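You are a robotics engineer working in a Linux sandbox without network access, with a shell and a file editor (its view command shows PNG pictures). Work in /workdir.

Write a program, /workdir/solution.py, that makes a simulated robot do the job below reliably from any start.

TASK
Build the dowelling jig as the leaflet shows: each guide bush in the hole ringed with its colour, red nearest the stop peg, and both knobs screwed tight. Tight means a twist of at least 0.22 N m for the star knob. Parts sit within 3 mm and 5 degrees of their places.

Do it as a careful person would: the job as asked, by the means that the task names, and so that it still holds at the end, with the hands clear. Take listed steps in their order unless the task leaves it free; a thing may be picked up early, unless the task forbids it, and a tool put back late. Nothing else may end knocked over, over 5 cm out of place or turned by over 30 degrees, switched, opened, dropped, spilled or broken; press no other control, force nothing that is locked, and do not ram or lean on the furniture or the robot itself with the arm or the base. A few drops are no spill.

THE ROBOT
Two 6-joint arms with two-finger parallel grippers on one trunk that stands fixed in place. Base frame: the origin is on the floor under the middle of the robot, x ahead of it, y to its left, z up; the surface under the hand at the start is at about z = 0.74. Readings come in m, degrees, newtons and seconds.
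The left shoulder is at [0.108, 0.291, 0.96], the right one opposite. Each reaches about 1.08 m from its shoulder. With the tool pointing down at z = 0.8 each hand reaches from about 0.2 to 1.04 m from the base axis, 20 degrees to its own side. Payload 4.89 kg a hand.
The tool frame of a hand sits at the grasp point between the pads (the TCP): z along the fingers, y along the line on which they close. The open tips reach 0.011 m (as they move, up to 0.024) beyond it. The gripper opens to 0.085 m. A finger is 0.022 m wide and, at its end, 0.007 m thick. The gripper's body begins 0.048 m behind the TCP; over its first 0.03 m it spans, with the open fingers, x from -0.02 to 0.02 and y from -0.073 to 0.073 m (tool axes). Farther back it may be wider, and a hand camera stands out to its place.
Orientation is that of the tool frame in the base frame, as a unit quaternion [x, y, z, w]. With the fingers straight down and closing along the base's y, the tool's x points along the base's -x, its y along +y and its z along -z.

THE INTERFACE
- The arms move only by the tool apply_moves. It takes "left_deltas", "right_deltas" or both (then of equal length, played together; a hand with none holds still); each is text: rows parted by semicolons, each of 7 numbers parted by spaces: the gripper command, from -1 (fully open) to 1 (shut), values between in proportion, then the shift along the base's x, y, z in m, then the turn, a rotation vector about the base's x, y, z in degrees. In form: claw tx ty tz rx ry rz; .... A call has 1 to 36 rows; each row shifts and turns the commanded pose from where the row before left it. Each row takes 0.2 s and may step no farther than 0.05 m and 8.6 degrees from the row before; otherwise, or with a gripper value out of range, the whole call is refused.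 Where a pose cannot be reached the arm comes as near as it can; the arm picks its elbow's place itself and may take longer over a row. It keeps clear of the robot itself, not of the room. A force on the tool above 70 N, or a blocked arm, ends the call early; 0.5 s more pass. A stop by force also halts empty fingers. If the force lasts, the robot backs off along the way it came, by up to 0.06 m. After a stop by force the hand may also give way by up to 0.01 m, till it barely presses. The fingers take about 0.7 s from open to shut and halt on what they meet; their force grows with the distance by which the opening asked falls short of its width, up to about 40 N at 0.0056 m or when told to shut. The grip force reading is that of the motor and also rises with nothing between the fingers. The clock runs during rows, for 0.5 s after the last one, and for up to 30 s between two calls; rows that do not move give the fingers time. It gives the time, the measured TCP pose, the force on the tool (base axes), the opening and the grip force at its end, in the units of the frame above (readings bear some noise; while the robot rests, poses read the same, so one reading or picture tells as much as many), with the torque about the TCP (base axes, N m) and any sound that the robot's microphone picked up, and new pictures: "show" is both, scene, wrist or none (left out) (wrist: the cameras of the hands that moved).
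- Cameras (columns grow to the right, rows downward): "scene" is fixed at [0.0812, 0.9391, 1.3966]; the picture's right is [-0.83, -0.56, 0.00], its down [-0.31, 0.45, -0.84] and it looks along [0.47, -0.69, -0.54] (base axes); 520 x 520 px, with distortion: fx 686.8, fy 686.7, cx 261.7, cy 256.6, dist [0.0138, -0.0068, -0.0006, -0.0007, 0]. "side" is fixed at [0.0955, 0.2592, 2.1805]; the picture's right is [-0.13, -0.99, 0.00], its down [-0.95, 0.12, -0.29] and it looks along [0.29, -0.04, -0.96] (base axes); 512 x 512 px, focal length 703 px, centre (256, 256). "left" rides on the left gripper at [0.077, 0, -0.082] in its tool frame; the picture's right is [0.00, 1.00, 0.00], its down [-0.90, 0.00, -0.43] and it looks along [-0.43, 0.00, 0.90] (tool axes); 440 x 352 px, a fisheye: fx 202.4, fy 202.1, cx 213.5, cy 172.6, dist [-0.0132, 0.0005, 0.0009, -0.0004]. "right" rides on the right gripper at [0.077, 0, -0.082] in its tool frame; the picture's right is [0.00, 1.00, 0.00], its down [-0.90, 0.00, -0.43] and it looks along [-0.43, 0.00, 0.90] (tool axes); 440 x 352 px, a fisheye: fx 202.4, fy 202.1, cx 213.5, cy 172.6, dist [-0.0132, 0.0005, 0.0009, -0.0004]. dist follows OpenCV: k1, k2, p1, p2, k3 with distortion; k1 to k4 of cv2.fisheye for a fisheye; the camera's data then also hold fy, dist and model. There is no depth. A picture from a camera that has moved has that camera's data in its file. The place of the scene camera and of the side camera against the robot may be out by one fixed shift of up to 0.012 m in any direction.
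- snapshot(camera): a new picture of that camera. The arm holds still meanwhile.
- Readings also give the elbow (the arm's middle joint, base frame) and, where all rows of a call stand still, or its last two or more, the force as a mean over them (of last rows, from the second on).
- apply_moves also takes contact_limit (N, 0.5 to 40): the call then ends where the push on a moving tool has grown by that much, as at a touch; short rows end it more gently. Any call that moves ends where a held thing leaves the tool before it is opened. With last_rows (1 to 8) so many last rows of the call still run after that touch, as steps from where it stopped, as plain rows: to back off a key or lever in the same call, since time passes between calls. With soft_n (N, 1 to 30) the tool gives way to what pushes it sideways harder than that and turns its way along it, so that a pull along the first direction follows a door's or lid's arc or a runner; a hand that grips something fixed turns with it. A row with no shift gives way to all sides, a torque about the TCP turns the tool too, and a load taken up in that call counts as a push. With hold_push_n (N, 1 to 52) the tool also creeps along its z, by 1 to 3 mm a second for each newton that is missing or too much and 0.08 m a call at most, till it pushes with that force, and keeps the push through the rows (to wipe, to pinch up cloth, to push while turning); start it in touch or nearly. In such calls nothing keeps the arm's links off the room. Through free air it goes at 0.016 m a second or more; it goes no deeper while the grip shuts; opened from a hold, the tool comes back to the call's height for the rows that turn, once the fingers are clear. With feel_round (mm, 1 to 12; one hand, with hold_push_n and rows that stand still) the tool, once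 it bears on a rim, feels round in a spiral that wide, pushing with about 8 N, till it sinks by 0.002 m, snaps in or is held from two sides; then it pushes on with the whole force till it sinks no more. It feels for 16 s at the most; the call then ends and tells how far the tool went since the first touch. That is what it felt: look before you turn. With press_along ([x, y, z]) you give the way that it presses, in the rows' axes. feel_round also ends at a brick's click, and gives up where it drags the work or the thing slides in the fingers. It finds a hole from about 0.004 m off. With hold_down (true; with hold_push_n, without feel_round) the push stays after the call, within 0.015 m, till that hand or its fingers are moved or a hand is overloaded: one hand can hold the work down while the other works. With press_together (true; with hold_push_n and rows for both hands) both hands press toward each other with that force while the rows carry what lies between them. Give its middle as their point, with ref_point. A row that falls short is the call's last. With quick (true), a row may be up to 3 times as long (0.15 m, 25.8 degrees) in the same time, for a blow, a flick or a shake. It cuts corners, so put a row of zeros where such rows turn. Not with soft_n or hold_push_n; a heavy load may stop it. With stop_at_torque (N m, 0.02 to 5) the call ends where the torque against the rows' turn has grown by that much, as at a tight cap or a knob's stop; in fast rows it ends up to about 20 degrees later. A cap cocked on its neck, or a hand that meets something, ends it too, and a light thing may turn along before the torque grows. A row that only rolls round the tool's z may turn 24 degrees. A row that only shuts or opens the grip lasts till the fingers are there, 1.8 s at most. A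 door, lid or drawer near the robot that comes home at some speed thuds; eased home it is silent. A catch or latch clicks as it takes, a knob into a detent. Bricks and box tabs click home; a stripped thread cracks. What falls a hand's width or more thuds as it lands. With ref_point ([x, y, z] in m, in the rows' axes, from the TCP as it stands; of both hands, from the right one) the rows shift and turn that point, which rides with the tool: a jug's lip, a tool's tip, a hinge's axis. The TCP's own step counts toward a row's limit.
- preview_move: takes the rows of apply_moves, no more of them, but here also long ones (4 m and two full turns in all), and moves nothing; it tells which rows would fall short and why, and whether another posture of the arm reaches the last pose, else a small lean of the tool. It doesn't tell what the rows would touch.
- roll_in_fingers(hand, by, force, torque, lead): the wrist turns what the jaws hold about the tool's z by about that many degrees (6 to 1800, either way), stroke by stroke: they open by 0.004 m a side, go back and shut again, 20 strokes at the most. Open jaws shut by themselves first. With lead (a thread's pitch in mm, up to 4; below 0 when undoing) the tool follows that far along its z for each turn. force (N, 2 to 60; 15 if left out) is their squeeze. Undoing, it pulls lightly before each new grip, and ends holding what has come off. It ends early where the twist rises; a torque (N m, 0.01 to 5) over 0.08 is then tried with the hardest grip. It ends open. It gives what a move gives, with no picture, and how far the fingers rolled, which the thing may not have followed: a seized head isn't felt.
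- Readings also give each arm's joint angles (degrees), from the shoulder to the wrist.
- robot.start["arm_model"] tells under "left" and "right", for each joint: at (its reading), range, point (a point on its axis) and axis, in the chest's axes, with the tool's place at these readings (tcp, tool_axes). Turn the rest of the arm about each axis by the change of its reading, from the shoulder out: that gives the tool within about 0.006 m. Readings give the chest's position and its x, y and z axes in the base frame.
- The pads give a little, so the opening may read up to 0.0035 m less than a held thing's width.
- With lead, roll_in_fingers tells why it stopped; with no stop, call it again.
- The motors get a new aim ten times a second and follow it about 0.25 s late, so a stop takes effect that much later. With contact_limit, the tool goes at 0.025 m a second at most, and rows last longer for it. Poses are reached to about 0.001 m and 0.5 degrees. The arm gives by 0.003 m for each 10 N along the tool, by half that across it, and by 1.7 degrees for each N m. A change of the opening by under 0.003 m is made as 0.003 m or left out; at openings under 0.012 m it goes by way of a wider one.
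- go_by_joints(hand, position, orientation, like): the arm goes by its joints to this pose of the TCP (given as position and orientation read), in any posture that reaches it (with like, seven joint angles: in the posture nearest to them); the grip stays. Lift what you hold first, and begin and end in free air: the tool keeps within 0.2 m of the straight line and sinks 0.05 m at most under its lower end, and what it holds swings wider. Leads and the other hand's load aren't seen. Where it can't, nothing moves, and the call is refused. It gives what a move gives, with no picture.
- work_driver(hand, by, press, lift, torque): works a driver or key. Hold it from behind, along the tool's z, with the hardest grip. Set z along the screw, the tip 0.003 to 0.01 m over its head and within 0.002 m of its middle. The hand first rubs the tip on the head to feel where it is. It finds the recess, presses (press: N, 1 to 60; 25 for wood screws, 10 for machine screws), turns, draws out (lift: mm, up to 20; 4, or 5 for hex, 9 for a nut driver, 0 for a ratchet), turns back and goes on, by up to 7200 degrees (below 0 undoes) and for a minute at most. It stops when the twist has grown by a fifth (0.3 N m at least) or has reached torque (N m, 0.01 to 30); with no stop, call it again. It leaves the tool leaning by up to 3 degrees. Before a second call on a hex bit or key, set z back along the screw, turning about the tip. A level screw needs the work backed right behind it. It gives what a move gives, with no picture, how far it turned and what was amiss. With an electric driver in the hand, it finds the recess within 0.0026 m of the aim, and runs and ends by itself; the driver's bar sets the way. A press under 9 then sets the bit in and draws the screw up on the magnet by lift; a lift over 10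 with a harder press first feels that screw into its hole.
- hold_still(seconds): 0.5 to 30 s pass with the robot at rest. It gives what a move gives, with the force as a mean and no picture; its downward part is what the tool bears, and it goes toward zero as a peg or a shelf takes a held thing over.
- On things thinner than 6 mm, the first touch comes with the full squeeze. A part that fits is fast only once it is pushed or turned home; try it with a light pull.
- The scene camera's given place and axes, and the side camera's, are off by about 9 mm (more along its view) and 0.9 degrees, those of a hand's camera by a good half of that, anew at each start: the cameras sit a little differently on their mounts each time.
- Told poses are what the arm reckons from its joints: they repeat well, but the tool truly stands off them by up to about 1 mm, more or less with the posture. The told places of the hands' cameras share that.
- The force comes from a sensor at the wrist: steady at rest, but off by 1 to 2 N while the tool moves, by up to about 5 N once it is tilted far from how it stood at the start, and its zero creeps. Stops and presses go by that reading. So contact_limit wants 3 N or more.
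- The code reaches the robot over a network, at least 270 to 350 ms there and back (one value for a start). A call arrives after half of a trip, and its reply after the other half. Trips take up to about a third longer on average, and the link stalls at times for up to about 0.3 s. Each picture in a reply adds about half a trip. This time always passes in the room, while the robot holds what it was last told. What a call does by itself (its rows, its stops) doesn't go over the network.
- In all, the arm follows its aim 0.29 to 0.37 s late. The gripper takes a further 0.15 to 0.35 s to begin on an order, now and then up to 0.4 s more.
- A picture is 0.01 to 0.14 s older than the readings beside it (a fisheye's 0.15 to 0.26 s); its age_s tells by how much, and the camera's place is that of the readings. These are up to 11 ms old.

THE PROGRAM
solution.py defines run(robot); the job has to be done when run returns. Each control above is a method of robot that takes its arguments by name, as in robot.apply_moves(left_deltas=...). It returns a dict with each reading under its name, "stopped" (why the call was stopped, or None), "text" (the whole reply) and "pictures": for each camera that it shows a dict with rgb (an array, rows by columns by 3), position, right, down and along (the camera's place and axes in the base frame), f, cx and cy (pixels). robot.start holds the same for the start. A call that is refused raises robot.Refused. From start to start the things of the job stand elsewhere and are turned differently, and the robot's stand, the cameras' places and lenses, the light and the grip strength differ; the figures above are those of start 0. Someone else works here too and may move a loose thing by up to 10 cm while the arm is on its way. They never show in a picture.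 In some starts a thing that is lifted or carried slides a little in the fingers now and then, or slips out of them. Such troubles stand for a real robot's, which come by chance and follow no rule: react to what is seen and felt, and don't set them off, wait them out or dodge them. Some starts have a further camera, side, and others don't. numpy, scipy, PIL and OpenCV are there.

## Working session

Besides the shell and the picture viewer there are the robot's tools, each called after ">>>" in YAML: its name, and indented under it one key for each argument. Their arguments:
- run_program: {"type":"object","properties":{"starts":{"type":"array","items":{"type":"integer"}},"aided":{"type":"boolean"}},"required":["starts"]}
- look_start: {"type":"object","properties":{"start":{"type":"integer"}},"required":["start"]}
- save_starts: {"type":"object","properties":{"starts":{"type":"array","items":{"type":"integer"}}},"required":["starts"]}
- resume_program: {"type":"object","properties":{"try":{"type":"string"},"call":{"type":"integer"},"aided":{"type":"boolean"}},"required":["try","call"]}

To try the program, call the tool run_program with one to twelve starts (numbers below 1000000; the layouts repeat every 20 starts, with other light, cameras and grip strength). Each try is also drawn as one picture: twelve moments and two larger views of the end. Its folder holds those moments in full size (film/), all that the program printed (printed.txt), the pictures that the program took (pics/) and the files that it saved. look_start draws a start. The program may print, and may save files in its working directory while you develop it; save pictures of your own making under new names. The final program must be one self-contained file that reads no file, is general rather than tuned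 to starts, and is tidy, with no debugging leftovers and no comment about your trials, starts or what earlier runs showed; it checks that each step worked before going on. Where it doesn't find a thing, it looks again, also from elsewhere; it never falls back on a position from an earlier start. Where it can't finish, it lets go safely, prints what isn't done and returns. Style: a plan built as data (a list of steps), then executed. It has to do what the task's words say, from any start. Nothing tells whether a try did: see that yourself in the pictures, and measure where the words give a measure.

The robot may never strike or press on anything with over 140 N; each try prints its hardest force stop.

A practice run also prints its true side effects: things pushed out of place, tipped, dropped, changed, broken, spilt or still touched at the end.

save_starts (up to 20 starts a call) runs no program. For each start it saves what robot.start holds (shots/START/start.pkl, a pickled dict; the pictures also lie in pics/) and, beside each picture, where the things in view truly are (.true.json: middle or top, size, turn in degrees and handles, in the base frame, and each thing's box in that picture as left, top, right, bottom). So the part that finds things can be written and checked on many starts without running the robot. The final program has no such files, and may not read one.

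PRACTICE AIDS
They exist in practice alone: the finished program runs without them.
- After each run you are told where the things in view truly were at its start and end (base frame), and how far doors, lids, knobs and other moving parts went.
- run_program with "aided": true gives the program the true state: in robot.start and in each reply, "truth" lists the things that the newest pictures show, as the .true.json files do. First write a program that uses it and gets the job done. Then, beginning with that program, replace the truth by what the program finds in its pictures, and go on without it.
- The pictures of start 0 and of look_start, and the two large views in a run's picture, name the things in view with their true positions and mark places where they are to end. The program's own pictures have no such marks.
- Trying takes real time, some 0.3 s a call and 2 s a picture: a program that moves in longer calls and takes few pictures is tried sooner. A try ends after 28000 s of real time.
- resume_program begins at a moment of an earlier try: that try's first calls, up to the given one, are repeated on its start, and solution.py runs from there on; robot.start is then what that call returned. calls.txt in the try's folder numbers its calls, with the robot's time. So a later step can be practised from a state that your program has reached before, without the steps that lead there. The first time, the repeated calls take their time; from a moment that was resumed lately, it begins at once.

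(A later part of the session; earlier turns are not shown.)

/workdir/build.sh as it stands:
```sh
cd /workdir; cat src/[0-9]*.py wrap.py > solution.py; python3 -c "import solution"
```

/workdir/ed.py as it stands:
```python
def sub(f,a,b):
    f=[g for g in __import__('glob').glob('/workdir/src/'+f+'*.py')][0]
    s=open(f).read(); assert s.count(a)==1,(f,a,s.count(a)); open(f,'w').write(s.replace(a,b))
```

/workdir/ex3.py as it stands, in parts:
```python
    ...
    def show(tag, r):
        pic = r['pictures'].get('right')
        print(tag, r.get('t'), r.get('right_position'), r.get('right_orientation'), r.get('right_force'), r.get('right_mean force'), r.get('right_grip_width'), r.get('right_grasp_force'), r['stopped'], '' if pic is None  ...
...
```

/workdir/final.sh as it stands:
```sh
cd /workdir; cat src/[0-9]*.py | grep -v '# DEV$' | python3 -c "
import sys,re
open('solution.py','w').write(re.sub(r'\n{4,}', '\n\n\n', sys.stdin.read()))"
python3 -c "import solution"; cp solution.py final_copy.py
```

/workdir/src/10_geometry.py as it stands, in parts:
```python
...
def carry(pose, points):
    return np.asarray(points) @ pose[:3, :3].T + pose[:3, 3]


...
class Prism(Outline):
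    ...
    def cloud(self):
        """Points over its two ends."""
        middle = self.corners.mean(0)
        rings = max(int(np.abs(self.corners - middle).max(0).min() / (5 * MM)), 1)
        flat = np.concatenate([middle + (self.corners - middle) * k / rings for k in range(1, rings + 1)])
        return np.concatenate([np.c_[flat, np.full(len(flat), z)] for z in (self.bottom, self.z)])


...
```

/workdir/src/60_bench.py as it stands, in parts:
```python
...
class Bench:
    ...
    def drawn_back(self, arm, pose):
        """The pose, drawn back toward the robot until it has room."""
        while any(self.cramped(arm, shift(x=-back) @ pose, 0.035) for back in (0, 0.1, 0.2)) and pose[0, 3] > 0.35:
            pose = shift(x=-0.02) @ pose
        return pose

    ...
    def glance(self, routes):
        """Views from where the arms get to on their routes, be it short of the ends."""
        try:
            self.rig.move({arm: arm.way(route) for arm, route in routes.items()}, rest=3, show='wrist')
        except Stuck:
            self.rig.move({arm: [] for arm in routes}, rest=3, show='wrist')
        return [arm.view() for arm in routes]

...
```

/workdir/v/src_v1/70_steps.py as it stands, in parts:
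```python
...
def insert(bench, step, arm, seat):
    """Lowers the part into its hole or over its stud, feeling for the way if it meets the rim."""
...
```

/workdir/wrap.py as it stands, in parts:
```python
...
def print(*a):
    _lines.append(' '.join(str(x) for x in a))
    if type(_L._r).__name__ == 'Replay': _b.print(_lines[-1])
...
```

```bash
cd /workdir; cat > /tmp/e6.py <<'E'
import sys; sys.path.insert(0,'/workdir')
from ed import sub
sub('60', '''        load = carry(pose, arm.load.cloud()[::5] if arm.load else np.zeros((1, 3)))
''', '''        if not self.leaflet:
            return False
        load = carry(pose, arm.load.cloud()[::5] if arm.load else np.zeros((1, 3)))
''')
sub('60', '''        if self.leaflet:
            poses = {arm: self.drawn_back(arm, pose) for arm, pose in poses.items()}
        return self.glance({arm: [pose] for arm, pose in poses.items()})
''', '''        return self.glance({arm: [self.drawn_back(arm, pose)] for arm, pose in poses.items()})
''')
E
python3 /tmp/e6.py; bash final.sh; python3 lint.py; bash build.sh
cat > verify.py <<'E'
# judge a finished run from the true end positions that the tool prints (saved in the run's folder)
import sys,re,glob,numpy as np
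def check(text):
    items=[(m[0].strip(),np.array([float(x) for x in m[1].split(',')]),float(m[2])) for m in re.findall(r'([a-z ]+) middle \[([^\]]+)\], turned (-?[\d.]+)',text)]
    base=[i for i in items if 'base' in i[0]][0]; a=np.radians(base[2]); R=np.array([[np.cos(a),np.sin(a)],[-np.sin(a),np.cos(a)]])
    want={'peg':[(-72,16,768)],'fence':[(0,50,771)],'spacer':[(-105,20,781),(105,20,781)],'bar':[(0,20,807)],'red':[(-45,20,814)],'yellow':[(0,20,814)],'blue':[(45,20,814)],'washer':[(-105,20,817),(105,20,817)],'knob':[(-105,20,830),(105,20,830)]}
    out=[];n=0
    for name,c,y in items:
        k=[k for k in want if k in name.split()]
        if not k: continue
        p=np.r_[R@(c-base[1])[:2],c[2]]*1e3; e=min(np.linalg.norm(p-w) for w in want[k[0]]); n+=1
        out.append((round(e,1),name))
    return n,max(out)
if __name__=='__main__':
    for l in sys.stdin:
        if 'at the end' in l: print(check(l.split(':',1)[1]))
E
ls runs/026_start142; cat runs/026_start142/printed.txt | cut -c1-200
```

```text
lines 1687 False long: []
unused def run
undefined []
calls.txt
film
film.png
log.pkl
out.txt
pics
printed.txt
solution.py
Trouble: the stop peg is held aslant. | Trouble: the fence is held aslant. | Trouble: the first spacer is held aslant. | Trouble: the spacer is not where it was. | Trouble: the guide bar is held aslan
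```

>>> run_program:
  starts: [200,201,202,203,204,205,206,207,208,209]

```text
start 200: the program ran to its end; ended at 1024 s after 205 calls; force stops 0; side effects: none; picture: runs/028_start200/film.png
truly, at the start (base frame, m): black jig base middle [0.581, 0.124, 0.787], turned 71.0 degrees; stop peg middle [0.474, 0.481, 0.758], turned -26.0 degrees; cherry fence middle [0.4, 0.228, 0.751], turned 100.0 degrees; red guide bush middle [0.748, 0.067, 0.753], turned -166.0 degrees; yellow guide bush middle [0.5, 0.379, 0.753], turned 116.0 degrees; blue guide bush middle [0.559, 0.431, 0.753], turned -159.0 degrees; maple guide bar middle [0.656, 0.493, 0.749], turned 74.0 degrees; walnut spacer middle [0.585, -0.206, 0.757], turned 157.0 degrees; wide washer middle [0.47, -0.123, 0.763], turned -90.0 degrees; walnut spacer middle [0.364, -0.015, 0.757], turned 139.0 degrees; wide washer middle [0.47, -0.187, 0.763], turned -90.0 degrees; star knob middle [0.708, -0.199, 0.751], turned -127.0 degrees; star knob middle [0.679, -0.078, 0.751], turned 61.0 degrees; dowelling jig leaflet middle [0.885, 0.161, 0.873], turned -86.0 degrees
truly, at the end (base frame, m): black jig base middle [0.581, 0.122, 0.787], turned 70.0 degrees; stop peg middle [0.542, 0.059, 0.768], turned -149.0 degrees; cherry fence middle [0.535, 0.138, 0.771], turned -110.0 degrees; red guide bush middle [0.547, 0.086, 0.814], turned 173.0 degrees; yellow guide bush middle [0.563, 0.129, 0.814], turned -114.0 degrees; blue guide bush middle [0.578, 0.171, 0.814], turned -119.0 degrees; maple guide bar middle [0.563, 0.129, 0.807], turned 70.0 degrees; walnut spacer middle [0.599, 0.227, 0.781], turned 179.0 degrees; wide washer middle [0.527, 0.03, 0.817], turned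 -113.0 degrees; walnut spacer middle [0.527, 0.03, 0.781], turned 166.0 degrees; wide washer middle [0.599, 0.227, 0.817], turned 9.0 degrees; star knob middle [0.598, 0.227, 0.83], turned -84.0 degrees; star knob middle [0.527, 0.03, 0.83], turned 102.0 degrees
The jig is built.

start 201: the program ran to its end; ended at 1056 s after 208 calls; force stops 0; side effects: none; picture: runs/028_start201/film.png
truly, at the start (base frame, m): black jig base middle [0.661, 0.036, 0.787], turned 168.0 degrees; stop peg middle [0.542, -0.103, 0.758], turned 40.0 degrees; cherry fence middle [0.449, -0.076, 0.761], turned -109.0 degrees; red guide bush middle [0.437, 0.222, 0.753], turned -164.0 degrees; yellow guide bush middle [0.593, 0.364, 0.753], turned 25.0 degrees; blue guide bush middle [0.731, 0.236, 0.753], turned 61.0 degrees; maple guide bar middle [0.627, 0.293, 0.749], turned 0.0 degrees; walnut spacer middle [0.451, -0.303, 0.757], turned 118.0 degrees; wide washer middle [0.52, -0.273, 0.763], turned -90.0 degrees; walnut spacer middle [0.751, -0.304, 0.757], turned 170.0 degrees; wide washer middle [0.52, -0.337, 0.763], turned -90.0 degrees; star knob middle [0.727, -0.194, 0.751], turned -8.0 degrees; star knob middle [0.629, -0.377, 0.751], turned 98.0 degrees; dowelling jig leaflet middle [0.949, -0.116, 0.873], turned -98.0 degrees
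truly, at the end (base frame, m): black jig base middle [0.661, 0.03, 0.787], turned 167.0 degrees; stop peg middle [0.728, -0.001, 0.768], turned 14.0 degrees; cherry fence middle [0.65, -0.019, 0.771], turned 167.0 degrees; red guide bush middle [0.701, 0.001, 0.814], turned 168.0 degrees; yellow guide bush middle [0.657, 0.011, 0.814], turned -2.0 degrees; blue guide bush middle [0.614, 0.02, 0.814], turned 124.0 degrees; maple guide bar middle [0.658, 0.01, 0.807], turned 168.0 degrees; walnut spacer middle [0.555, 0.033, 0.781], turned -165.0 degrees; wide washer middle [0.759, -0.012, 0.817], turned -72.0 degrees; walnut spacer middle [0.76, -0.013, 0.781], turned -118.0 degrees; wide washer middle [0.555, 0.033, 0.817], turned -89.0 degrees; star knob middle [0.76, -0.012, 0.83], turned -45.0 degrees; star knob middle [0.555, 0.033, 0.83], turned 73.0 degrees
Trouble: the guide bar is held aslant. | Trouble: the guide bar slipped out of the fingers. | The jig is built.

start 202: the program ran to its end; ended at 1048 s after 210 calls; force stops 0; side effects: none; picture: runs/028_start202/film.png
truly, at the start (base frame, m): black jig base middle [0.421, -0.102, 0.787], turned -177.0 degrees; stop peg middle [0.6, 0.066, 0.758], turned 2.0 degrees; cherry fence middle [0.433, 0.226, 0.764], turned 84.0 degrees; red guide bush middle [0.28, 0.089, 0.753], turned -43.0 degrees; yellow guide bush middle [0.589, 0.169, 0.753], turned -170.0 degrees; blue guide bush middle [0.548, 0.023, 0.753], turned 175.0 degrees; maple guide bar middle [0.656, 0.365, 0.749], turned 31.0 degrees; walnut spacer middle [0.425, -0.326, 0.757], turned 106.0 degrees; wide washer middle [0.37, -0.223, 0.763], turned -90.0 degrees; walnut spacer middle [0.401, -0.394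, 0.757], turned 67.0 degrees; wide washer middle [0.37, -0.287, 0.763], turned -90.0 degrees; star knob middle [0.427, 0.019, 0.751], turned 11.0 degrees; star knob middle [0.553, -0.246, 0.751], turned -45.0 degrees; dowelling jig leaflet middle [0.785, -0.03, 0.873], turned -95.0 degrees
truly, at the end (base frame, m): black jig base middle [0.422, -0.109, 0.787], turned 178.0 degrees; stop peg middle [0.494, -0.127, 0.768], turned -15.0 degrees; cherry fence middle [0.42, -0.159, 0.771], turned -2.0 degrees; red guide bush middle [0.466, -0.131, 0.814], turned -60.0 degrees; yellow guide bush middle [0.421, -0.129, 0.814], turned -97.0 degrees; blue guide bush middle [0.377, -0.128, 0.814], turned 119.0 degrees; maple guide bar middle [0.421, -0.129, 0.807], turned 178.0 degrees; walnut spacer middle [0.526, -0.133, 0.781], turned -140.0 degrees; wide washer middle [0.526, -0.132, 0.817], turned -152.0 degrees; walnut spacer middle [0.317, -0.126, 0.781], turned 165.0 degrees; wide washer middle [0.316, -0.126, 0.817], turned -62.0 degrees; star knob middle [0.316, -0.126, 0.83], turned -44.0 degrees; star knob middle [0.526, -0.133, 0.83], turned -97.0 degrees
Trouble: the guide bar slipped out of the fingers. | The jig is built.

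start 203: the program ran to its end; ended at 1290 s after 281 calls; force stops 0; side effects: none; picture: runs/028_start203/film.png
truly, at the start (base frame, m): black jig base middle [0.495, -0.04, 0.787], turned -90.0 degrees; stop peg middle [0.279, 0.273, 0.758], turned 81.0 degrees; cherry fence middle [0.335, 0.13, 0.765], turned -90.0 degrees; red guide bush middle [0.427, 0.136, 0.753], turned 156.0 degrees; yellow guide bush middle [0.645, -0.106, 0.753], turned -112.0 degrees; blue guide bush middle [0.387, -0.12, 0.753], turned -22.0 degrees; maple guide bar middle [0.627, 0.324, 0.749], turned -87.0 degrees; walnut spacer middle [0.461, -0.379, 0.757], turned 48.0 degrees; wide washer middle [0.37, -0.273, 0.763], turned -90.0 degrees; walnut spacer middle [0.581, -0.263, 0.757], turned 125.0 degrees; wide washer middle [0.37, -0.337, 0.763], turned -90.0 degrees; star knob middle [0.468, -0.282, 0.751], turned -12.0 degrees; star knob middle [0.299, -0.317, 0.751], turned 108.0 degrees; dowelling jig leaflet middle [0.793, -0.061, 0.873], turned -91.0 degrees
truly, at the end (base frame, m): black jig base middle [0.494, -0.037, 0.787], turned -93.0 degrees; stop peg middle [0.514, 0.034, 0.768], turned 19.0 degrees; cherry fence middle [0.544, -0.04, 0.771], turned -93.0 degrees; red guide bush middle [0.517, 0.006, 0.814], turned -177.0 degrees; yellow guide bush middle [0.515, -0.039, 0.814], turned -28.0 degrees; blue guide bush middle [0.512, -0.084, 0.814], turned 66.0 degrees; maple guide bar middle [0.515, -0.039, 0.807], turned -93.0 degrees; walnut spacer middle [0.509, -0.143, 0.781], turned 61.0 degrees; wide washer middle [0.52, 0.066, 0.817], turned -78.0 degrees; walnut spacer middle [0.52, 0.066, 0.781], turned 123.0 degrees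; wide washer middle [0.508, -0.143, 0.817], turned -17.0 degrees; star knob middle [0.52, 0.066, 0.83], turned -152.0 degrees; star knob middle [0.509, -0.143, 0.83], turned -125.0 degrees; short maple side middle [0.55, 0.805, 0.749], turned -180.0 degrees
Trouble: the guide bar slipped out of the fingers. | Trouble: the star knob is not where it was. | Trouble: the second knob is held aslant. | The jig is built.

start 204: the program ran to its end; ended at 1067 s after 209 calls; force stops 0; side effects: none; picture: runs/028_start204/film.png
truly, at the start (base frame, m): black jig base middle [0.524, -0.116, 0.787], turned -157.0 degrees; stop peg middle [0.398, 0.174, 0.758], turned 131.0 degrees; cherry fence middle [0.673, 0.325, 0.759], turned 85.0 degrees; red guide bush middle [0.364, 0.127, 0.753], turned -65.0 degrees; yellow guide bush middle [0.617, 0.066, 0.753], turned -162.0 degrees; blue guide bush middle [0.74, 0.036, 0.753], turned 133.0 degrees; maple guide bar middle [0.518, 0.37, 0.749], turned 80.0 degrees; walnut spacer middle [0.52, -0.352, 0.757], turned -152.0 degrees; wide washer middle [0.47, -0.273, 0.763], turned -90.0 degrees; walnut spacer middle [0.787, -0.308, 0.757], turned 121.0 degrees; wide washer middle [0.47, -0.337, 0.763], turned -90.0 degrees; star knob middle [0.703, -0.358, 0.751], turned -174.0 degrees; star knob middle [0.626, -0.427, 0.751], turned -42.0 degrees
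truly, at the end (base frame, m): black jig base middle [0.525, -0.113, 0.787], turned -162.0 degrees; stop peg middle [0.599, -0.105, 0.768], turned 119.0 degrees; cherry fence middle [0.541, -0.16, 0.771], turned 18.0 degrees; red guide bush middle [0.574, -0.118, 0.814], turned -62.0 degrees; yellow guide bush middle [0.531, -0.132, 0.814], turned -121.0 degrees; blue guide bush middle [0.489, -0.146, 0.814], turned 151.0 degrees; maple guide bar middle [0.532, -0.132, 0.807], turned -162.0 degrees; walnut spacer middle [0.431, -0.164, 0.781], turned 132.0 degrees; wide washer middle [0.631, -0.1, 0.817], turned -159.0 degrees; walnut spacer middle [0.631, -0.099, 0.781], turned -155.0 degrees; wide washer middle [0.431, -0.164, 0.817], turned -73.0 degrees; star knob middle [0.631, -0.099, 0.83], turned 166.0 degrees; star knob middle [0.432, -0.164, 0.83], turned -12.0 degrees
Trouble: the yellow bush is not where it was. | The jig is built.

start 205: the program ran to its end; ended at 1321 s after 261 calls; force stops 0; side effects: none; picture: runs/028_start205/film.png
truly, at the start (base frame, m): black jig base middle [0.671, -0.058, 0.787], turned -97.0 degrees; stop peg middle [0.534, 0.073, 0.75], turned -39.0 degrees; cherry fence middle [0.485, 0.08, 0.765], turned -90.0 degrees; red guide bush middle [0.552, -0.059, 0.753], turned 155.0 degrees; yellow guide bush middle [0.545, -0.174, 0.753], turned 148.0 degrees; blue guide bush middle [0.554, 0.01, 0.753], turned 173.0 degrees; maple guide bar middle [0.648, 0.303, 0.749], turned 136.0 degrees; walnut spacer middle [0.464, -0.373, 0.757], turned 101.0 degrees; wide washer middle [0.52, -0.323, 0.763], turned -90.0 degrees; walnut spacer middle [0.468, -0.195, 0.757], turned -140.0 degrees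; wide washer middle [0.52, -0.387, 0.763], turned -90.0 degrees; star knob middle [0.707, -0.239, 0.751], turned 172.0 degrees; star knob middle [0.579, -0.254, 0.751], turned 109.0 degrees; dowelling jig leaflet middle [0.908, -0.008, 0.873], turned -97.0 degrees
truly, at the end (base frame, m): black jig base middle [0.65, -0.056, 0.787], turned -99.0 degrees; stop peg middle [0.678, 0.012, 0.768], turned 23.0 degrees; cherry fence middle [0.699, -0.065, 0.771], turned -100.0 degrees; red guide bush middle [0.676, -0.015, 0.814], turned 178.0 degrees; yellow guide bush middle [0.669, -0.06, 0.814], turned -147.0 degrees; blue guide bush middle [0.662, -0.104, 0.814], turned -121.0 degrees; maple guide bar middle [0.669, -0.06, 0.807], turned -99.0 degrees; walnut spacer middle [0.652, -0.163, 0.781], turned -84.0 degrees; wide washer middle [0.687, 0.044, 0.817], turned -35.0 degrees; walnut spacer middle [0.687, 0.043, 0.781], turned -176.0 degrees; wide washer middle [0.652, -0.163, 0.817], turned -28.0 degrees; star knob middle [0.687, 0.044, 0.83], turned 171.0 degrees; star knob middle [0.653, -0.163, 0.83], turned 104.0 degrees
Trouble: the first knob does not go in. | Trouble: the first knob does not go in. | Trouble: the star knob is not where it was. | The jig is built.

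start 206: the program ran to its end; ended at 1721 s after 333 calls; force stops 0; side effects: none; picture: runs/028_start206/film.png
truly, at the start (base frame, m): black jig base middle [0.603, -0.083, 0.787], turned 86.0 degrees; stop peg middle [0.639, 0.191, 0.758], turned 7.0 degrees; cherry fence middle [0.442, 0.076, 0.764], turned -104.0 degrees; red guide bush middle [0.364, 0.131, 0.753], turned 37.0 degrees; yellow guide bush middle [0.739, 0.358, 0.753], turned 43.0 degrees; blue guide bush middle [0.507, 0.295, 0.753], turned -30.0 degrees; maple guide bar middle [0.647, 0.428, 0.749], turned 176.0 degrees; walnut spacer middle [0.367, -0.246, 0.757], turned 72.0 degrees; wide washer middle [0.47, -0.223, 0.763], turned -90.0 degrees; walnut spacer middle [0.489, -0.14, 0.757], turned 18.0 degrees; wide washer middle [0.47, -0.287, 0.763], turned -90.0 degrees; star knob middle [0.712, 0.105, 0.751], turned -30.0 degrees; star knob middle [0.694, -0.38, 0.751], turned -82.0 degrees; dowelling jig leaflet middle [0.905, 0.013, 0.873], turned -95.0 degrees
truly, at the end (base frame, m): black jig base middle [0.603, -0.083, 0.787], turned 86.0 degrees; stop peg middle [0.583, -0.153, 0.768], turned -57.0 degrees; cherry fence middle [0.553, -0.08, 0.771], turned -94.0 degrees; red guide bush middle [0.58, -0.126, 0.814], turned -8.0 degrees; yellow guide bush middle [0.583, -0.081, 0.814], turned -36.0 degrees; blue guide bush middle [0.586, -0.036, 0.814], turned -128.0 degrees; maple guide bar middle [0.583, -0.081, 0.807], turned 86.0 degrees; walnut spacer middle [0.59, 0.023, 0.781], turned 41.0 degrees; wide washer middle [0.577, -0.187, 0.818], turned -93.0 degrees; walnut spacer middle [0.577, -0.186, 0.781], turned 11.0 degrees; wide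 washer middle [0.59, 0.023, 0.817], turned -34.0 degrees; star knob middle [0.712, 0.105, 0.751], turned -30.0 degrees; star knob middle [0.517, -0.232, 0.751], turned 109.0 degrees
Trouble: the blue bush slipped out of the fingers. | Trouble: the star knob slipped out of the fingers. | Trouble: the star knob could not be gripped. | Trouble: the star knob could not be gripped. | Trouble: the star knob could not be gripped. | Trouble: the star knob could not be gripped. | Trouble: the star knob could not be gripped. | Trouble: the star knob could not be gripped. | Trouble: the star knob is not where it was. | Trouble: the star knob is not where it was. | Stopped, as the first knob could not be fitted. | Not done: first knob, second knob

start 207: the program ran to its end; ended at 917 s after 195 calls; force stops 0; side effects: none; picture: runs/028_start207/film.png
truly, at the start (base frame, m): black jig base middle [0.687, 0.114, 0.787], turned 93.0 degrees; stop peg middle [0.556, 0.231, 0.758], turned 22.0 degrees; cherry fence middle [0.471, 0.124, 0.759], turned 30.0 degrees; red guide bush middle [0.485, 0.436, 0.753], turned -84.0 degrees; yellow guide bush middle [0.717, 0.443, 0.753], turned -53.0 degrees; blue guide bush middle [0.541, -0.005, 0.753], turned -18.0 degrees; maple guide bar middle [0.683, 0.372, 0.749], turned -7.0 degrees; walnut spacer middle [0.528, -0.337, 0.757], turned 26.0 degrees; wide washer middle [0.47, -0.173, 0.763], turned -90.0 degrees; walnut spacer middle [0.632, -0.076, 0.757], turned -33.0 degrees; wide washer middle [0.47, -0.237, 0.763], turned -90.0 degrees; star knob middle [0.407, -0.022, 0.751], turned 124.0 degrees; star knob middle [0.562, -0.132, 0.751], turned -66.0 degrees; dowelling jig leaflet middle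 [0.9, 0.073, 0.873], turned -88.0 degrees
truly, at the end (base frame, m): black jig base middle [0.684, 0.11, 0.787], turned 89.0 degrees; stop peg middle [0.667, 0.038, 0.768], turned 36.0 degrees; cherry fence middle [0.634, 0.111, 0.771], turned 89.0 degrees; red guide bush middle [0.664, 0.065, 0.814], turned -146.0 degrees; yellow guide bush middle [0.664, 0.11, 0.814], turned -145.0 degrees; blue guide bush middle [0.665, 0.155, 0.814], turned -64.0 degrees; maple guide bar middle [0.664, 0.11, 0.807], turned 89.0 degrees; walnut spacer middle [0.666, 0.215, 0.781], turned 22.0 degrees; wide washer middle [0.662, 0.005, 0.817], turned -75.0 degrees; walnut spacer middle [0.663, 0.006, 0.781], turned -95.0 degrees; wide washer middle [0.666, 0.216, 0.817], turned -92.0 degrees; star knob middle [0.666, 0.215, 0.83], turned 58.0 degrees; star knob middle [0.662, 0.005, 0.83], turned -3.0 degrees
The jig is built.

start 208: the program ran to its end; ended at 1907 s after 345 calls; force stops 0; side effects: dowel knob is still touched; picture: runs/028_start208/film.png
truly, at the start (base frame, m): black jig base middle [0.609, 0.102, 0.787], turned -14.0 degrees; stop peg middle [0.715, 0.229, 0.758], turned 178.0 degrees; cherry fence middle [0.365, 0.105, 0.759], turned -84.0 degrees; red guide bush middle [0.675, -0.048, 0.753], turned 52.0 degrees; yellow guide bush middle [0.581, 0.335, 0.753], turned 145.0 degrees; blue guide bush middle [0.517, 0.374, 0.753], turned 48.0 degrees; maple guide bar middle [0.698, 0.452, 0.749], turned 70.0 degrees; walnut spacer middle [0.549, -0.107, 0.757], turned -32.0 degrees; wide washer middle [0.47, -0.173, 0.763], turned -90.0 degrees; walnut spacer middle [0.634, -0.135, 0.757], turned 93.0 degrees; wide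 washer middle [0.47, -0.237, 0.763], turned -90.0 degrees; star knob middle [0.434, -0.106, 0.751], turned -23.0 degrees; star knob middle [0.48, -0.356, 0.751], turned -94.0 degrees
truly, at the end (base frame, m): black jig base middle [0.575, 0.134, 0.797], turned 20.0 degrees; stop peg middle [0.501, 0.124, 0.784], turned -81.0 degrees; cherry fence middle [0.556, 0.18, 0.781], turned 20.0 degrees; red guide bush middle [0.528, 0.139, 0.827], turned 98.0 degrees; yellow guide bush middle [0.57, 0.154, 0.824], turned 76.0 degrees; blue guide bush middle [0.612, 0.169, 0.821], turned 52.0 degrees; maple guide bar middle [0.569, 0.154, 0.817], turned 20.0 degrees; walnut spacer middle [0.469, 0.117, 0.799], turned -54.0 degrees; wide washer middle [0.472, 0.117, 0.835], turned -69.0 degrees; walnut spacer middle [0.666, 0.188, 0.783], turned -176.0 degrees; wide washer middle [0.668, 0.189, 0.82], turned -52.0 degrees; star knob middle [0.399, 0.48, 0.996], turned 180.0 degrees; star knob middle [0.48, -0.356, 0.751], turned -94.0 degrees
Trouble: the jig is not where it was. | Trouble: the blue bush is not where it was. | Trouble: the star knob slipped out of the fingers. | Trouble: the star knob slipped out of the fingers. | Trouble: no star knob is to be seen. | Trouble: no star knob is to be seen. | Trouble: no star knob is to be seen. | Trouble: no star knob is to be seen. | Trouble: no star knob is to be seen. | Trouble: no star knob is to be seen. | Trouble: no star knob is to be seen. | Stopped, as the first knob could not be fitted. | Not done: first knob, second knob

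start 209: the program ran to its end; ended at 1149 s after 232 calls; force stops 0; side effects: none; picture: runs/028_start209/film.png
truly, at the start (base frame, m): black jig base middle [0.631, 0.001, 0.787], turned -93.0 degrees; stop peg middle [0.533, 0.215, 0.75], turned 57.0 degrees; cherry fence middle [0.427, 0.161, 0.751], turned -77.0 degrees; red guide bush middle [0.8, -0.083, 0.753], turned -76.0 degrees; yellow guide bush middle [0.47, -0.018, 0.753], turned 51.0 degrees; blue guide bush middle [0.814, 0.094, 0.753], turned -160.0 degrees; maple guide bar middle [0.604, 0.377, 0.749], turned 103.0 degrees; walnut spacer middle [0.569, -0.201, 0.757], turned -67.0 degrees; wide washer middle [0.52, -0.273, 0.763], turned -90.0 degrees; walnut spacer middle [0.454, -0.251, 0.757], turned 31.0 degrees; wide washer middle [0.52, -0.337, 0.763], turned -90.0 degrees; star knob middle [0.646, -0.446, 0.751], turned -13.0 degrees; star knob middle [0.887, -0.343, 0.751], turned 160.0 degrees
truly, at the end (base frame, m): black jig base middle [0.624, 0.005, 0.787], turned -98.0 degrees; stop peg middle [0.65, 0.074, 0.768], turned -93.0 degrees; cherry fence middle [0.673, -0.003, 0.77], turned 82.0 degrees; red guide bush middle [0.65, 0.047, 0.814], turned -54.0 degrees; yellow guide bush middle [0.643, 0.002, 0.814], turned 74.0 degrees; blue guide bush middle [0.637, -0.042, 0.814], turned 116.0 degrees; maple guide bar middle [0.644, 0.002, 0.807], turned -98.0 degrees; walnut spacer middle [0.658, 0.105, 0.781], turned -87.0 degrees; wide washer middle [0.658, 0.105, 0.817], turned -36.0 degrees; walnut spacer middle [0.628, -0.102, 0.781], turned -159.0 degrees; wide washer middle [0.629, -0.102, 0.817], turned -53.0 degrees; star knob middle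 [0.629, -0.102, 0.83], turned 49.0 degrees; star knob middle [0.658, 0.106, 0.83], turned -137.0 degrees
Trouble: the guide bar is not where it was. | The jig is built.
```

```bash
cd /workdir; cat > show.sh <<'E'
# show.sh run 'FROM' 'TO'
sed -n "/^$2/,/^$3/p" runs/$1/out.txt | awk '/hold cost/{if(h++>1)next} !/hold cost/{h=0} {print}' | sed 's/array(//g; s/np.float64//g' | cut -c1-${4:-210}
E
bash show.sh 028_start208 'SECOND WASHER' 'XXX' | head -60; bash show.sh 028_start208 'GUIDE BAR' 'RED' | head -30
```

```text
SECOND WASHER 169 593.7
  hold cost 0.05 right 7 [ 0.    0.   18.78] 36
  seen 0.78 [0.27 0.57] 0
  seen 0.84 [-0.24  0.09] 0
  at [ 0.68 -0.2  -0.12] None
  grip 0.0247 41.9
  load 0.72 [-0.03 -0.05  1.27] [ 0.   -0.01  0.  ] 0.0247
  jig 0.65 [ 0.5  -0.05] -0.03 [0.57]
  load 0.73 [-0.01 -0.28 -0.39] [-0.01 -0.01 -0.  ] 0.0247
  jig 0.71 [0.02 0.14] 0.01 [0.64]
  lowered [0.63 0.27 6.78] [ 0.02 -0.19  0.09] [0.2, -0.3, 0.2] 0.01 0.0247 []
  jig 0.65 [-0.04 -0.01] 0.03 [0.61]
  placed 0.75 [-1.14  0.77  0.88] 1.6
FIRST KNOB 182 633.0
  hold cost 0.22 left -32 [ 0.    0.   26.45] 46
  seen 0.57 [0.61 1.3 ] 0
  seen 0.60 [0.27 0.13] 0
  at [-0.33  0.24  0.25] None
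  grip 0.0353 41.7
  DROP stopped in row 9 (left hand): the held thing left the tool; the commanded pose is now the measured one [468.08  -2.58 928.85]
Trouble: the star knob slipped out of the fingers.
star knob [(0.65, [456.2 , -76.65, 757.82]), 46)]
  again [(0.66, [456.56, -76.41, 757.82]), 46), (0.14, [436.49, 622.85, 757.82]), 46), (0.14, [919.86, 225.98, 757.82]), 46)]
  hold cost 1.61 left -97 [ 0.    0.   26.05] 50
  seen 0.73 [-0.    0.54] 46
  seen 0.65 [0.35 0.43] 46
  at [ 0.67 -0.28  0.06] None
  grip 0.0413 41.7
  load 0.57 [-0.02  0.35 -1.41] [0.02 0.02 0.17] 0.0401
  jig 0.55 [-0.36  0.84] -0.09 [0.54]
  load 0.58 [-0.06  0.11 -0.39] [-0.    0.05  0.19] 0.0401
  jig 0.58 [0.29 0.27] 0.13 [0.57]
  lowered [-0.46 -0.52 13.71] [ 0.14 -0.09 -0.11] [0.5, 1.5, -0.2] 0.0 0.0391 ['stopped in rowhe tool changed by as much as was as']
  lowered [0.08 0.01 8.41] [ 0.15 -0.21  0.02] [0.6, 0.6, -1.6] 0.0 0.0384 ['stopped in rowhe tool changed by as much as was as']
  DROP stopped in row 3 (left hand): the force on the tool changed by as much as was asked; the commanded pose now lies on the row's line, as far along as the tool got [513.25 143.91 842.36]
Trouble: the star knob slipped out of the fingers.
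star knob []
star knob []
star knob []
Trouble: no star knob is to be seen.
star knob []
star knob []
star knob []
Trouble: no star knob is to be seen.
star knob []
star knob []
star knob []
Trouble: no star knob is to be seen.
star knob []
star knob []
star knob []
Trouble: no star knob is to be seen.
star knob []
star knob []
star knob []
Trouble: no star knob is to be seen.
star knob []
star knob []
star knob []
Trouble: no star knob is to be seen.
GUIDE BAR 73 257.8
  hold cost 0.04 left 57 [-25.    0.   26.3] 48
  seen 0.77 [ 0.35 -0.06] 0
  seen 0.78 [-0.35 -0.01] 0
  at [ 0.52 -0.4  -0.44] None
  grip 0.0379 41.4
  load 0.76 [-0.09  0.78 -0.06] [ 0.06  0.04 -0.02] 0.0379
  jig 0.37 [0.29 0.87] -0.08 [0.03]
  load 0.81 [ 0.1   0.1  -0.25] [ 0.01 -0.06 -0.18] 0.0379
  jig 0.39 [-4.37  1.25] -0.09 [0.01]
Trouble: the jig is not where it was.
  find_jig 0.63 [-0.05 -0.92] 0.15 [0.62 0.63 0.2  0.18 0.08]
  load 0.76 [-0.25  0.07  0.33] [0.   0.06 0.11] 0.0379
  jig 0.56 [ 9.27 -0.83] -0.09 [0.01]
  load 0.79 [ 0.34  0.19 -0.21] [ 0.02 -0.08  0.08] 0.0379
  jig 0.50 [-8.18  2.08] -0.19 [0.04]
  lowered [ 0.05  0.15 32.84] [-0.01  0.2  -0.12] [0.4, 1.0, -0.8] 0.0 0.0379 ['stopped in rowhe tool changed by as much as was as']
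  lowered [0.24 0.08 0.28] [ 0.26 -0.12 -0.12] [-0.1, 1.0, 0.3] 0.03 0.0379 ['stopped in rowthe tool changed by as much as was a']
  lowered [0.29 0.09 0.24] [ 0.28 -0.23 -0.12] [-0.4, 0.7, 4.0] 0.03 0.0379 []
  pushed [0.3  0.04 0.14] [ 0.16 -0.24 -0.12] [-2.1, 2.0, 11.0] 0.06 0.0379 []
  jig 0.34 [ 0.03 -0.43] 0.15 [0.21]
  placed 0.74 [ 0.27 -0.09  0.35] 0.8
RED BUSH 97 341.7
```

View /workdir/runs/028_start208/film.png

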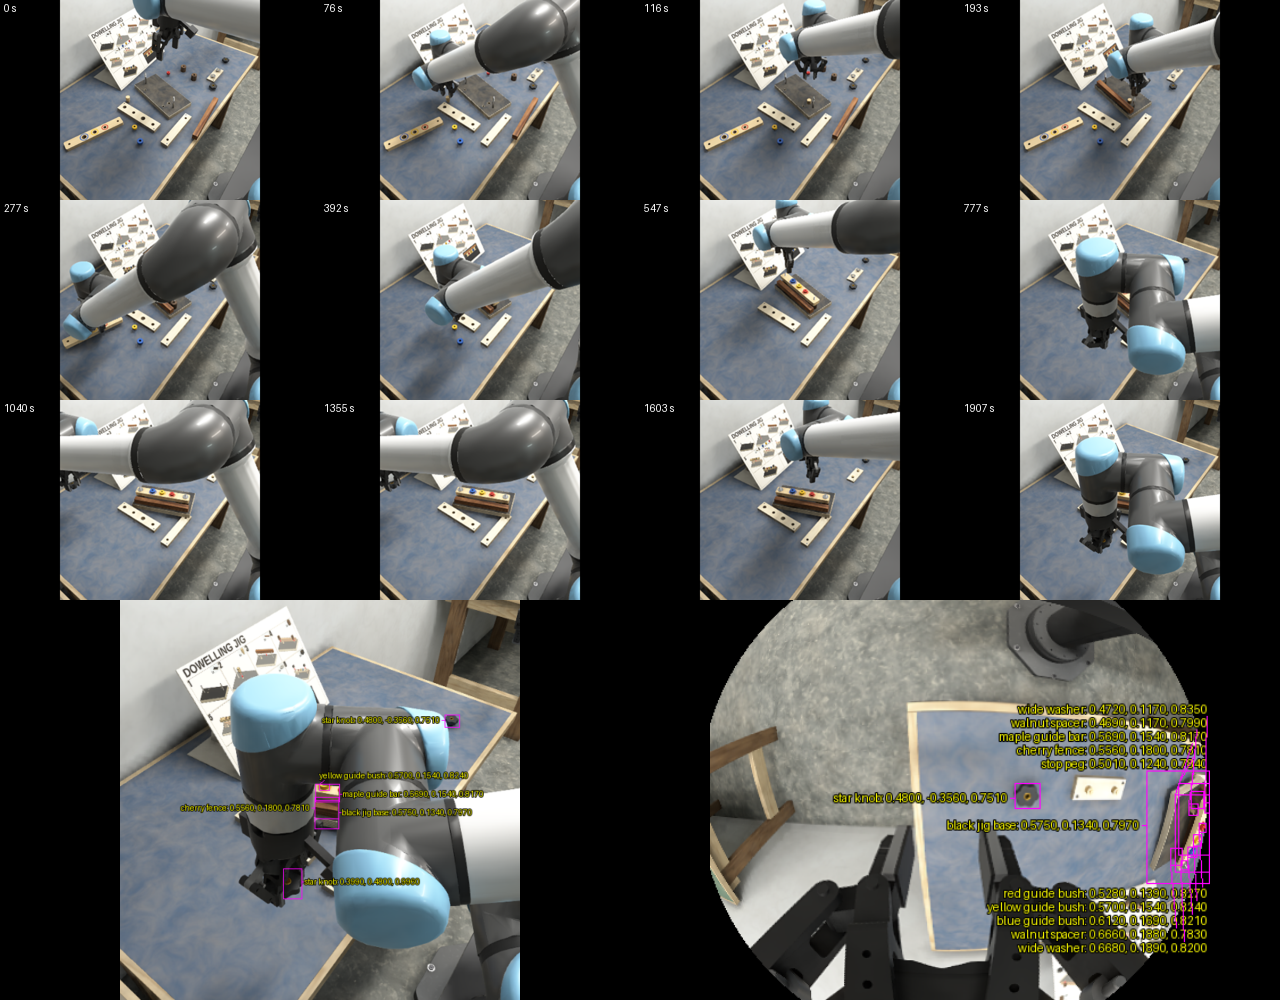

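```bash
cd /workdir; bash show.sh 028_start206 'FIRST KNOB' 'XXX' 230| head -70; echo; bash show.sh 028_start205 'FIRST KNOB' 'SECOND KNOB' | head -60
```

```text
FIRST KNOB 176 591.2
  hold cost 0.17 right -15 [ 0.    0.   26.45] 46
  seen 0.70 [-0.08  0.14] 0
  seen 0.65 [0.28 0.1 ] 0
  at [ 0.3  -0.49 -0.45] None
  grip 0.0352 31.5
  DROP stopped in row 17 (right hand): the held thing left the tool; the commanded pose is now the measured one [ 609.25 -212.77  927.45]
Trouble: the star knob slipped out of the fingers.
star knob [(0.47, [ 512.28, -228.08,  757.82]), 46)]
  again [(0.36, [ 512.16, -236.22,  757.82]), 46), (0.15, [885.65, 585.45, 757.82]), 46), (0.14, [ 637.4 , -206.86,  781.67]), 46)]
star knob [(0.36, [ 512.16, -236.22,  757.82]), 46)]
  again [(0.61, [ 516.07, -231.68,  754.75]), 0), (0.28, [ 498.73, -217.09,  758.25]), 90)]
  hold cost 1.53 right 41 [ 0.    0.   26.45] 46
  seen 0.73 [-0.26  0.09] 0
  seen 0.61 [-0.16  0.1 ] 0
  at [-0.06 -0.4  -6.95] stopped in row 6 (right hand): the force on the tool changed by as muc
Trouble: the star knob could not be gripped.
star knob [(0.42, [ 512.01, -235.71,  757.82]), 46)]
  again [(0.42, [ 519.25, -227.79,  757.82]), 46), (0.15, [898.04, 241.91, 757.82]), 46), (0.15, [438.39, 584.73, 757.82]), 46)]
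  hold cost 3.80 right -136 [ 0.    0.   26.05] 50
  seen 0.55 [0.17 1.43] 46
  seen 0.45 [0.18 0.05] 46
  at [  0.78   0.78 -11.62] stopped in row 7 (right hand): the force on the tool changed by as muc
Trouble: the star knob could not be gripped.
star knob [(0.44, [ 512.  , -235.58,  757.82]), 46), (0.22, [610.46,  17.09, 781.67]), 46)]
  again [(0.35, [ 511.48, -236.7 ,  757.82]), 46), (0.15, [ 510.92, -216.94,  757.82]), 46), (0.15, [854.42, 584.83, 757.82]), 46)]
  hold cost 5.49 right -125 [ 0.    0.   26.05] 50
  seen 0.53 [0.81 1.6 ] 46
  seen 0.44 [ 0.2  -0.47] 46
  at [  0.79  -0.16 -11.8 ] stopped in row 7 (right hand): the force on the tool changed by as muc
Trouble: the star knob could not be gripped.
star knob [(0.45, [ 520.48, -228.67,  757.82]), 46)]
  again [(0.4, [ 512.48, -236.33,  757.82]), 46), (0.15, [883.71, 243.34, 757.82]), 46), (0.14, [873.93, 584.66, 757.82]), 46)]
  hold cost 6.78 right -125 [ 0.    0.   26.05] 46
  seen 0.57 [1.31 1.55] 45
  seen 0.43 [-0.38 -0.93] 45
  at [  0.66   0.29 -14.63] stopped in row 6 (right hand): the force on the tool changed by as muc
Trouble: the star knob could not be gripped.
star knob [(0.43, [ 520.58, -229.13,  757.82]), 46)]
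  again [(0.38, [ 512.34, -236.16,  757.82]), 46), (0.18, [609.35,   2.78, 781.67]), 46), (0.15, [899.84, 241.44, 757.82]), 46)]
  hold cost 7.75 right -125 [ 0.    0.   26.05] 50
  seen 0.53 [1.2  1.46] 45
  seen 0.45 [ 0.49 -0.08] 45
  at [  0.11  -0.13 -12.43] stopped in row 7 (right hand): the force on the tool changed by as muc
Trouble: the star knob could not be gripped.
star knob [(0.43, [ 511.78, -235.57,  757.82]), 46)]
  again [(0.39, [ 511.84, -235.61,  757.82]), 46), (0.18, [609.39,   2.31, 781.67]), 46), (0.18, [588.86,  51.37, 781.67]), 46)]
  hold cost 8.60 right -125 [ 0.    0.   26.05] 46
  seen 0.55 [1.29 1.77] 45
  seen 0.44 [-0.04 -0.54] 45
  at [  0.78  -0.08 -13.88] stopped in row 6 (right hand): the force on the tool changed by as muc
Trouble: the star knob could not be gripped.
star knob [(0.46, [ 512.1 , -235.42,  757.82]), 46)]
  again [(0.39, [ 512.79, -226.94,  757.82]), 46), (0.17, [609.17,   2.61, 781.67]), 46), (0.14, [900.01, 241.83, 757.82]), 46)]
  hold cost 9.22 right 25 [ 0.    0.   26.45] 41
  seen 0.27 [-1.04 -3.3 ] 44
Trouble: the star knob is not where it was.
star knob [(0.42, [ 512.21, -235.57,  757.82]), 46)]
  again [(0.33, [ 511.91, -236.51,  757.82]), 46), (0.17, [ 511.33, -205.89,  757.82]), 46), (0.16, [590.72,  48.53, 781.67]), 46)]
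  hold cost 8.40 right 55 [ 0.    0.   26.05] 50
  seen 0.33 [-2.99 -4.57] 44
Trouble: the star knob is not where it was.
Stopped, as the first knob could not be fitted.
Not done: first knob, second knob

FIRST KNOB 166 532.3
  hold cost 0.23 right 108 [ 0.    0.   26.45] 46
  seen 0.52 [-0.04  0.02] 0
  seen 0.54 [-0.55  0.14] 0
  at [ 0.34 -0.17  0.25] None
  grip 0.0351 32.3
  load 0.43 [ 0.02  0.24 -0.36] [0.01 0.01 0.01] 0.0351
  jig 0.64 [-0.05  0.21] -0.03 [0.62]
  load 0.45 [ 0.02  0.15 -0.19] [0.01 0.01 0.06] 0.0351
  jig 0.63 [-0.18  0.06] 0.04 [0.62]
  lowered [-0.86  0.44 10.74] [-0.12  0.31  0.23] [0.3, 0.8, 0.5] 0.01 0.0351 ['stopped in rowthe tool changed by as much as was a']
  lowered [-1.01  0.33 10.64] [0.21 0.24 0.07] [0.9, 0.7, 0.7] 0.01 0.0351 ['stopped in rowthe tool changed by as much as was a']
  felt [-0.02  0.65 10.45] [0.44 0.2  0.07] [0.1, 6.5, 6.6] -0.01 0.0351 ['the right tool0.0006, -0.0003, 0.0]']
  lowered [-0.11  0.59 10.54] [0.44 0.2  0.23] [0.2, 4.1, 0.0] 0.02 0.0351 ['stopped in rowthe tool changed by as much as was a']
Trouble: the first knob does not go in.
  find_jig 0.65 [-4.16  0.82] -3.26 [0.64 0.65 0.14 0.1  0.09]
  load 0.43 [-0.07 -0.04 -3.43] [-0.    0.02  0.  ] 0.0351
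  jig 0.63 [-1.91 -0.15] -0.1 [0.63]
  load 0.43 [-0.08  0.05  0.54] [0.   0.02 0.02] 0.0351
  jig 0.60 [-0.1   0.09] 0.11 [0.61]
  lowered [-0.48  0.52 14.16] [ 0.03 -0.14  0.29] [1.9, 2.1, 0.3] 0.02 0.0351 ['stopped in rowthe tool changed by as much as was a']
  lowered [-0.51  0.53 14.06] [ 0.39 -0.09  0.29] [1.0, 0.6, 0.3] 0.02 0.0351 ['stopped in rowthe tool changed by as much as was a']
  felt [-0.56  1.05 13.86] [ 0.81  0.3  -0.52] [-2.7, 5.6, 9.3] 0.05 0.0351 ['the right tool0.0003, 0.0002, -0.0002]']
  lowered [-0.26  0.87 13.96] [ 0.45  0.25 -0.04] [0.1, 3.4, 0.6] 0.01 0.0351 ['stopped in rowthe tool changed by as much as was a']
Trouble: the first knob does not go in.
star knob [(0.66, [541.62,  -1.92, 754.75]), 0)]
  again [(0.68, [540.96,  -2.11, 754.75]), 0), (0.17, [487.29, 153.83, 757.82]), 46), (0.17, [657.72, -80.81, 781.79]), 46)]
  hold cost 0.17 left 4 [ 0.    0.   26.45] 46
  seen 0.69 [0.39 0.73] 0
  seen 0.06 [-1.3   8.14] 0
Trouble: the star knob is not where it was.
star knob [(0.71, [535.02, -68.45, 754.75]), 0)]
  again [(0.78, [534.88, -68.31, 754.75]), 0), (0.19, [657.07, -83.68, 781.79]), 46), (0.18, [669.01, -22.17, 781.79]), 46)]
  hold cost 0.19 right 3 [ 0.    0.   26.45] 46
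  seen 0.71 [-0.09  0.2 ] 0
  seen 0.65 [0.14 0.46] 0
  at [-0.82  0.28 -0.25] None
  grip 0.0351 33.7
  load 0.74 [ 0.03  0.36 -0.56] [ 0.02 -0.04 -0.07] 0.0351
  jig 0.62 [-5.27  1.58] -3.03 [0.62]
  load 0.76 [0.03 0.01 0.23] [-0.01 -0.05 -0.04] 0.0351
  jig 0.61 [-0.1   0.05] 0.07 [0.61]
  lowered [ 0.34 -0.18  6.8 ] [-0.09 -0.13  0.11] [0.9, 0.3, -0.2] 0.0 0.0351 ['stopped in rowthe tool changed by as much as was a']
  lowered [ 0.35 -0.25  6.8 ] [-0.25 -0.15  0.11] [0.5, 0.7, 0.0] 0.01 0.0351 ['stopped in rowthe tool changed by as much as was a']
  rolled [701.2  41.  849.8] ['strokes: 7'] : 1100.
  rolled [700.4  42.8 846.8] ['strokes: 6'] : 900.0
  rolled [700.7  43.  847.2] ['stopped: the twist at the wrist rose to the torque asked for'] : 181.0
  jig 0.68 [-2.16  1.26] 0.21 [0.65]
  placed 0.61 [0.08 0.54 0.29] 0.6
SECOND KNOB 245 1118.9
```

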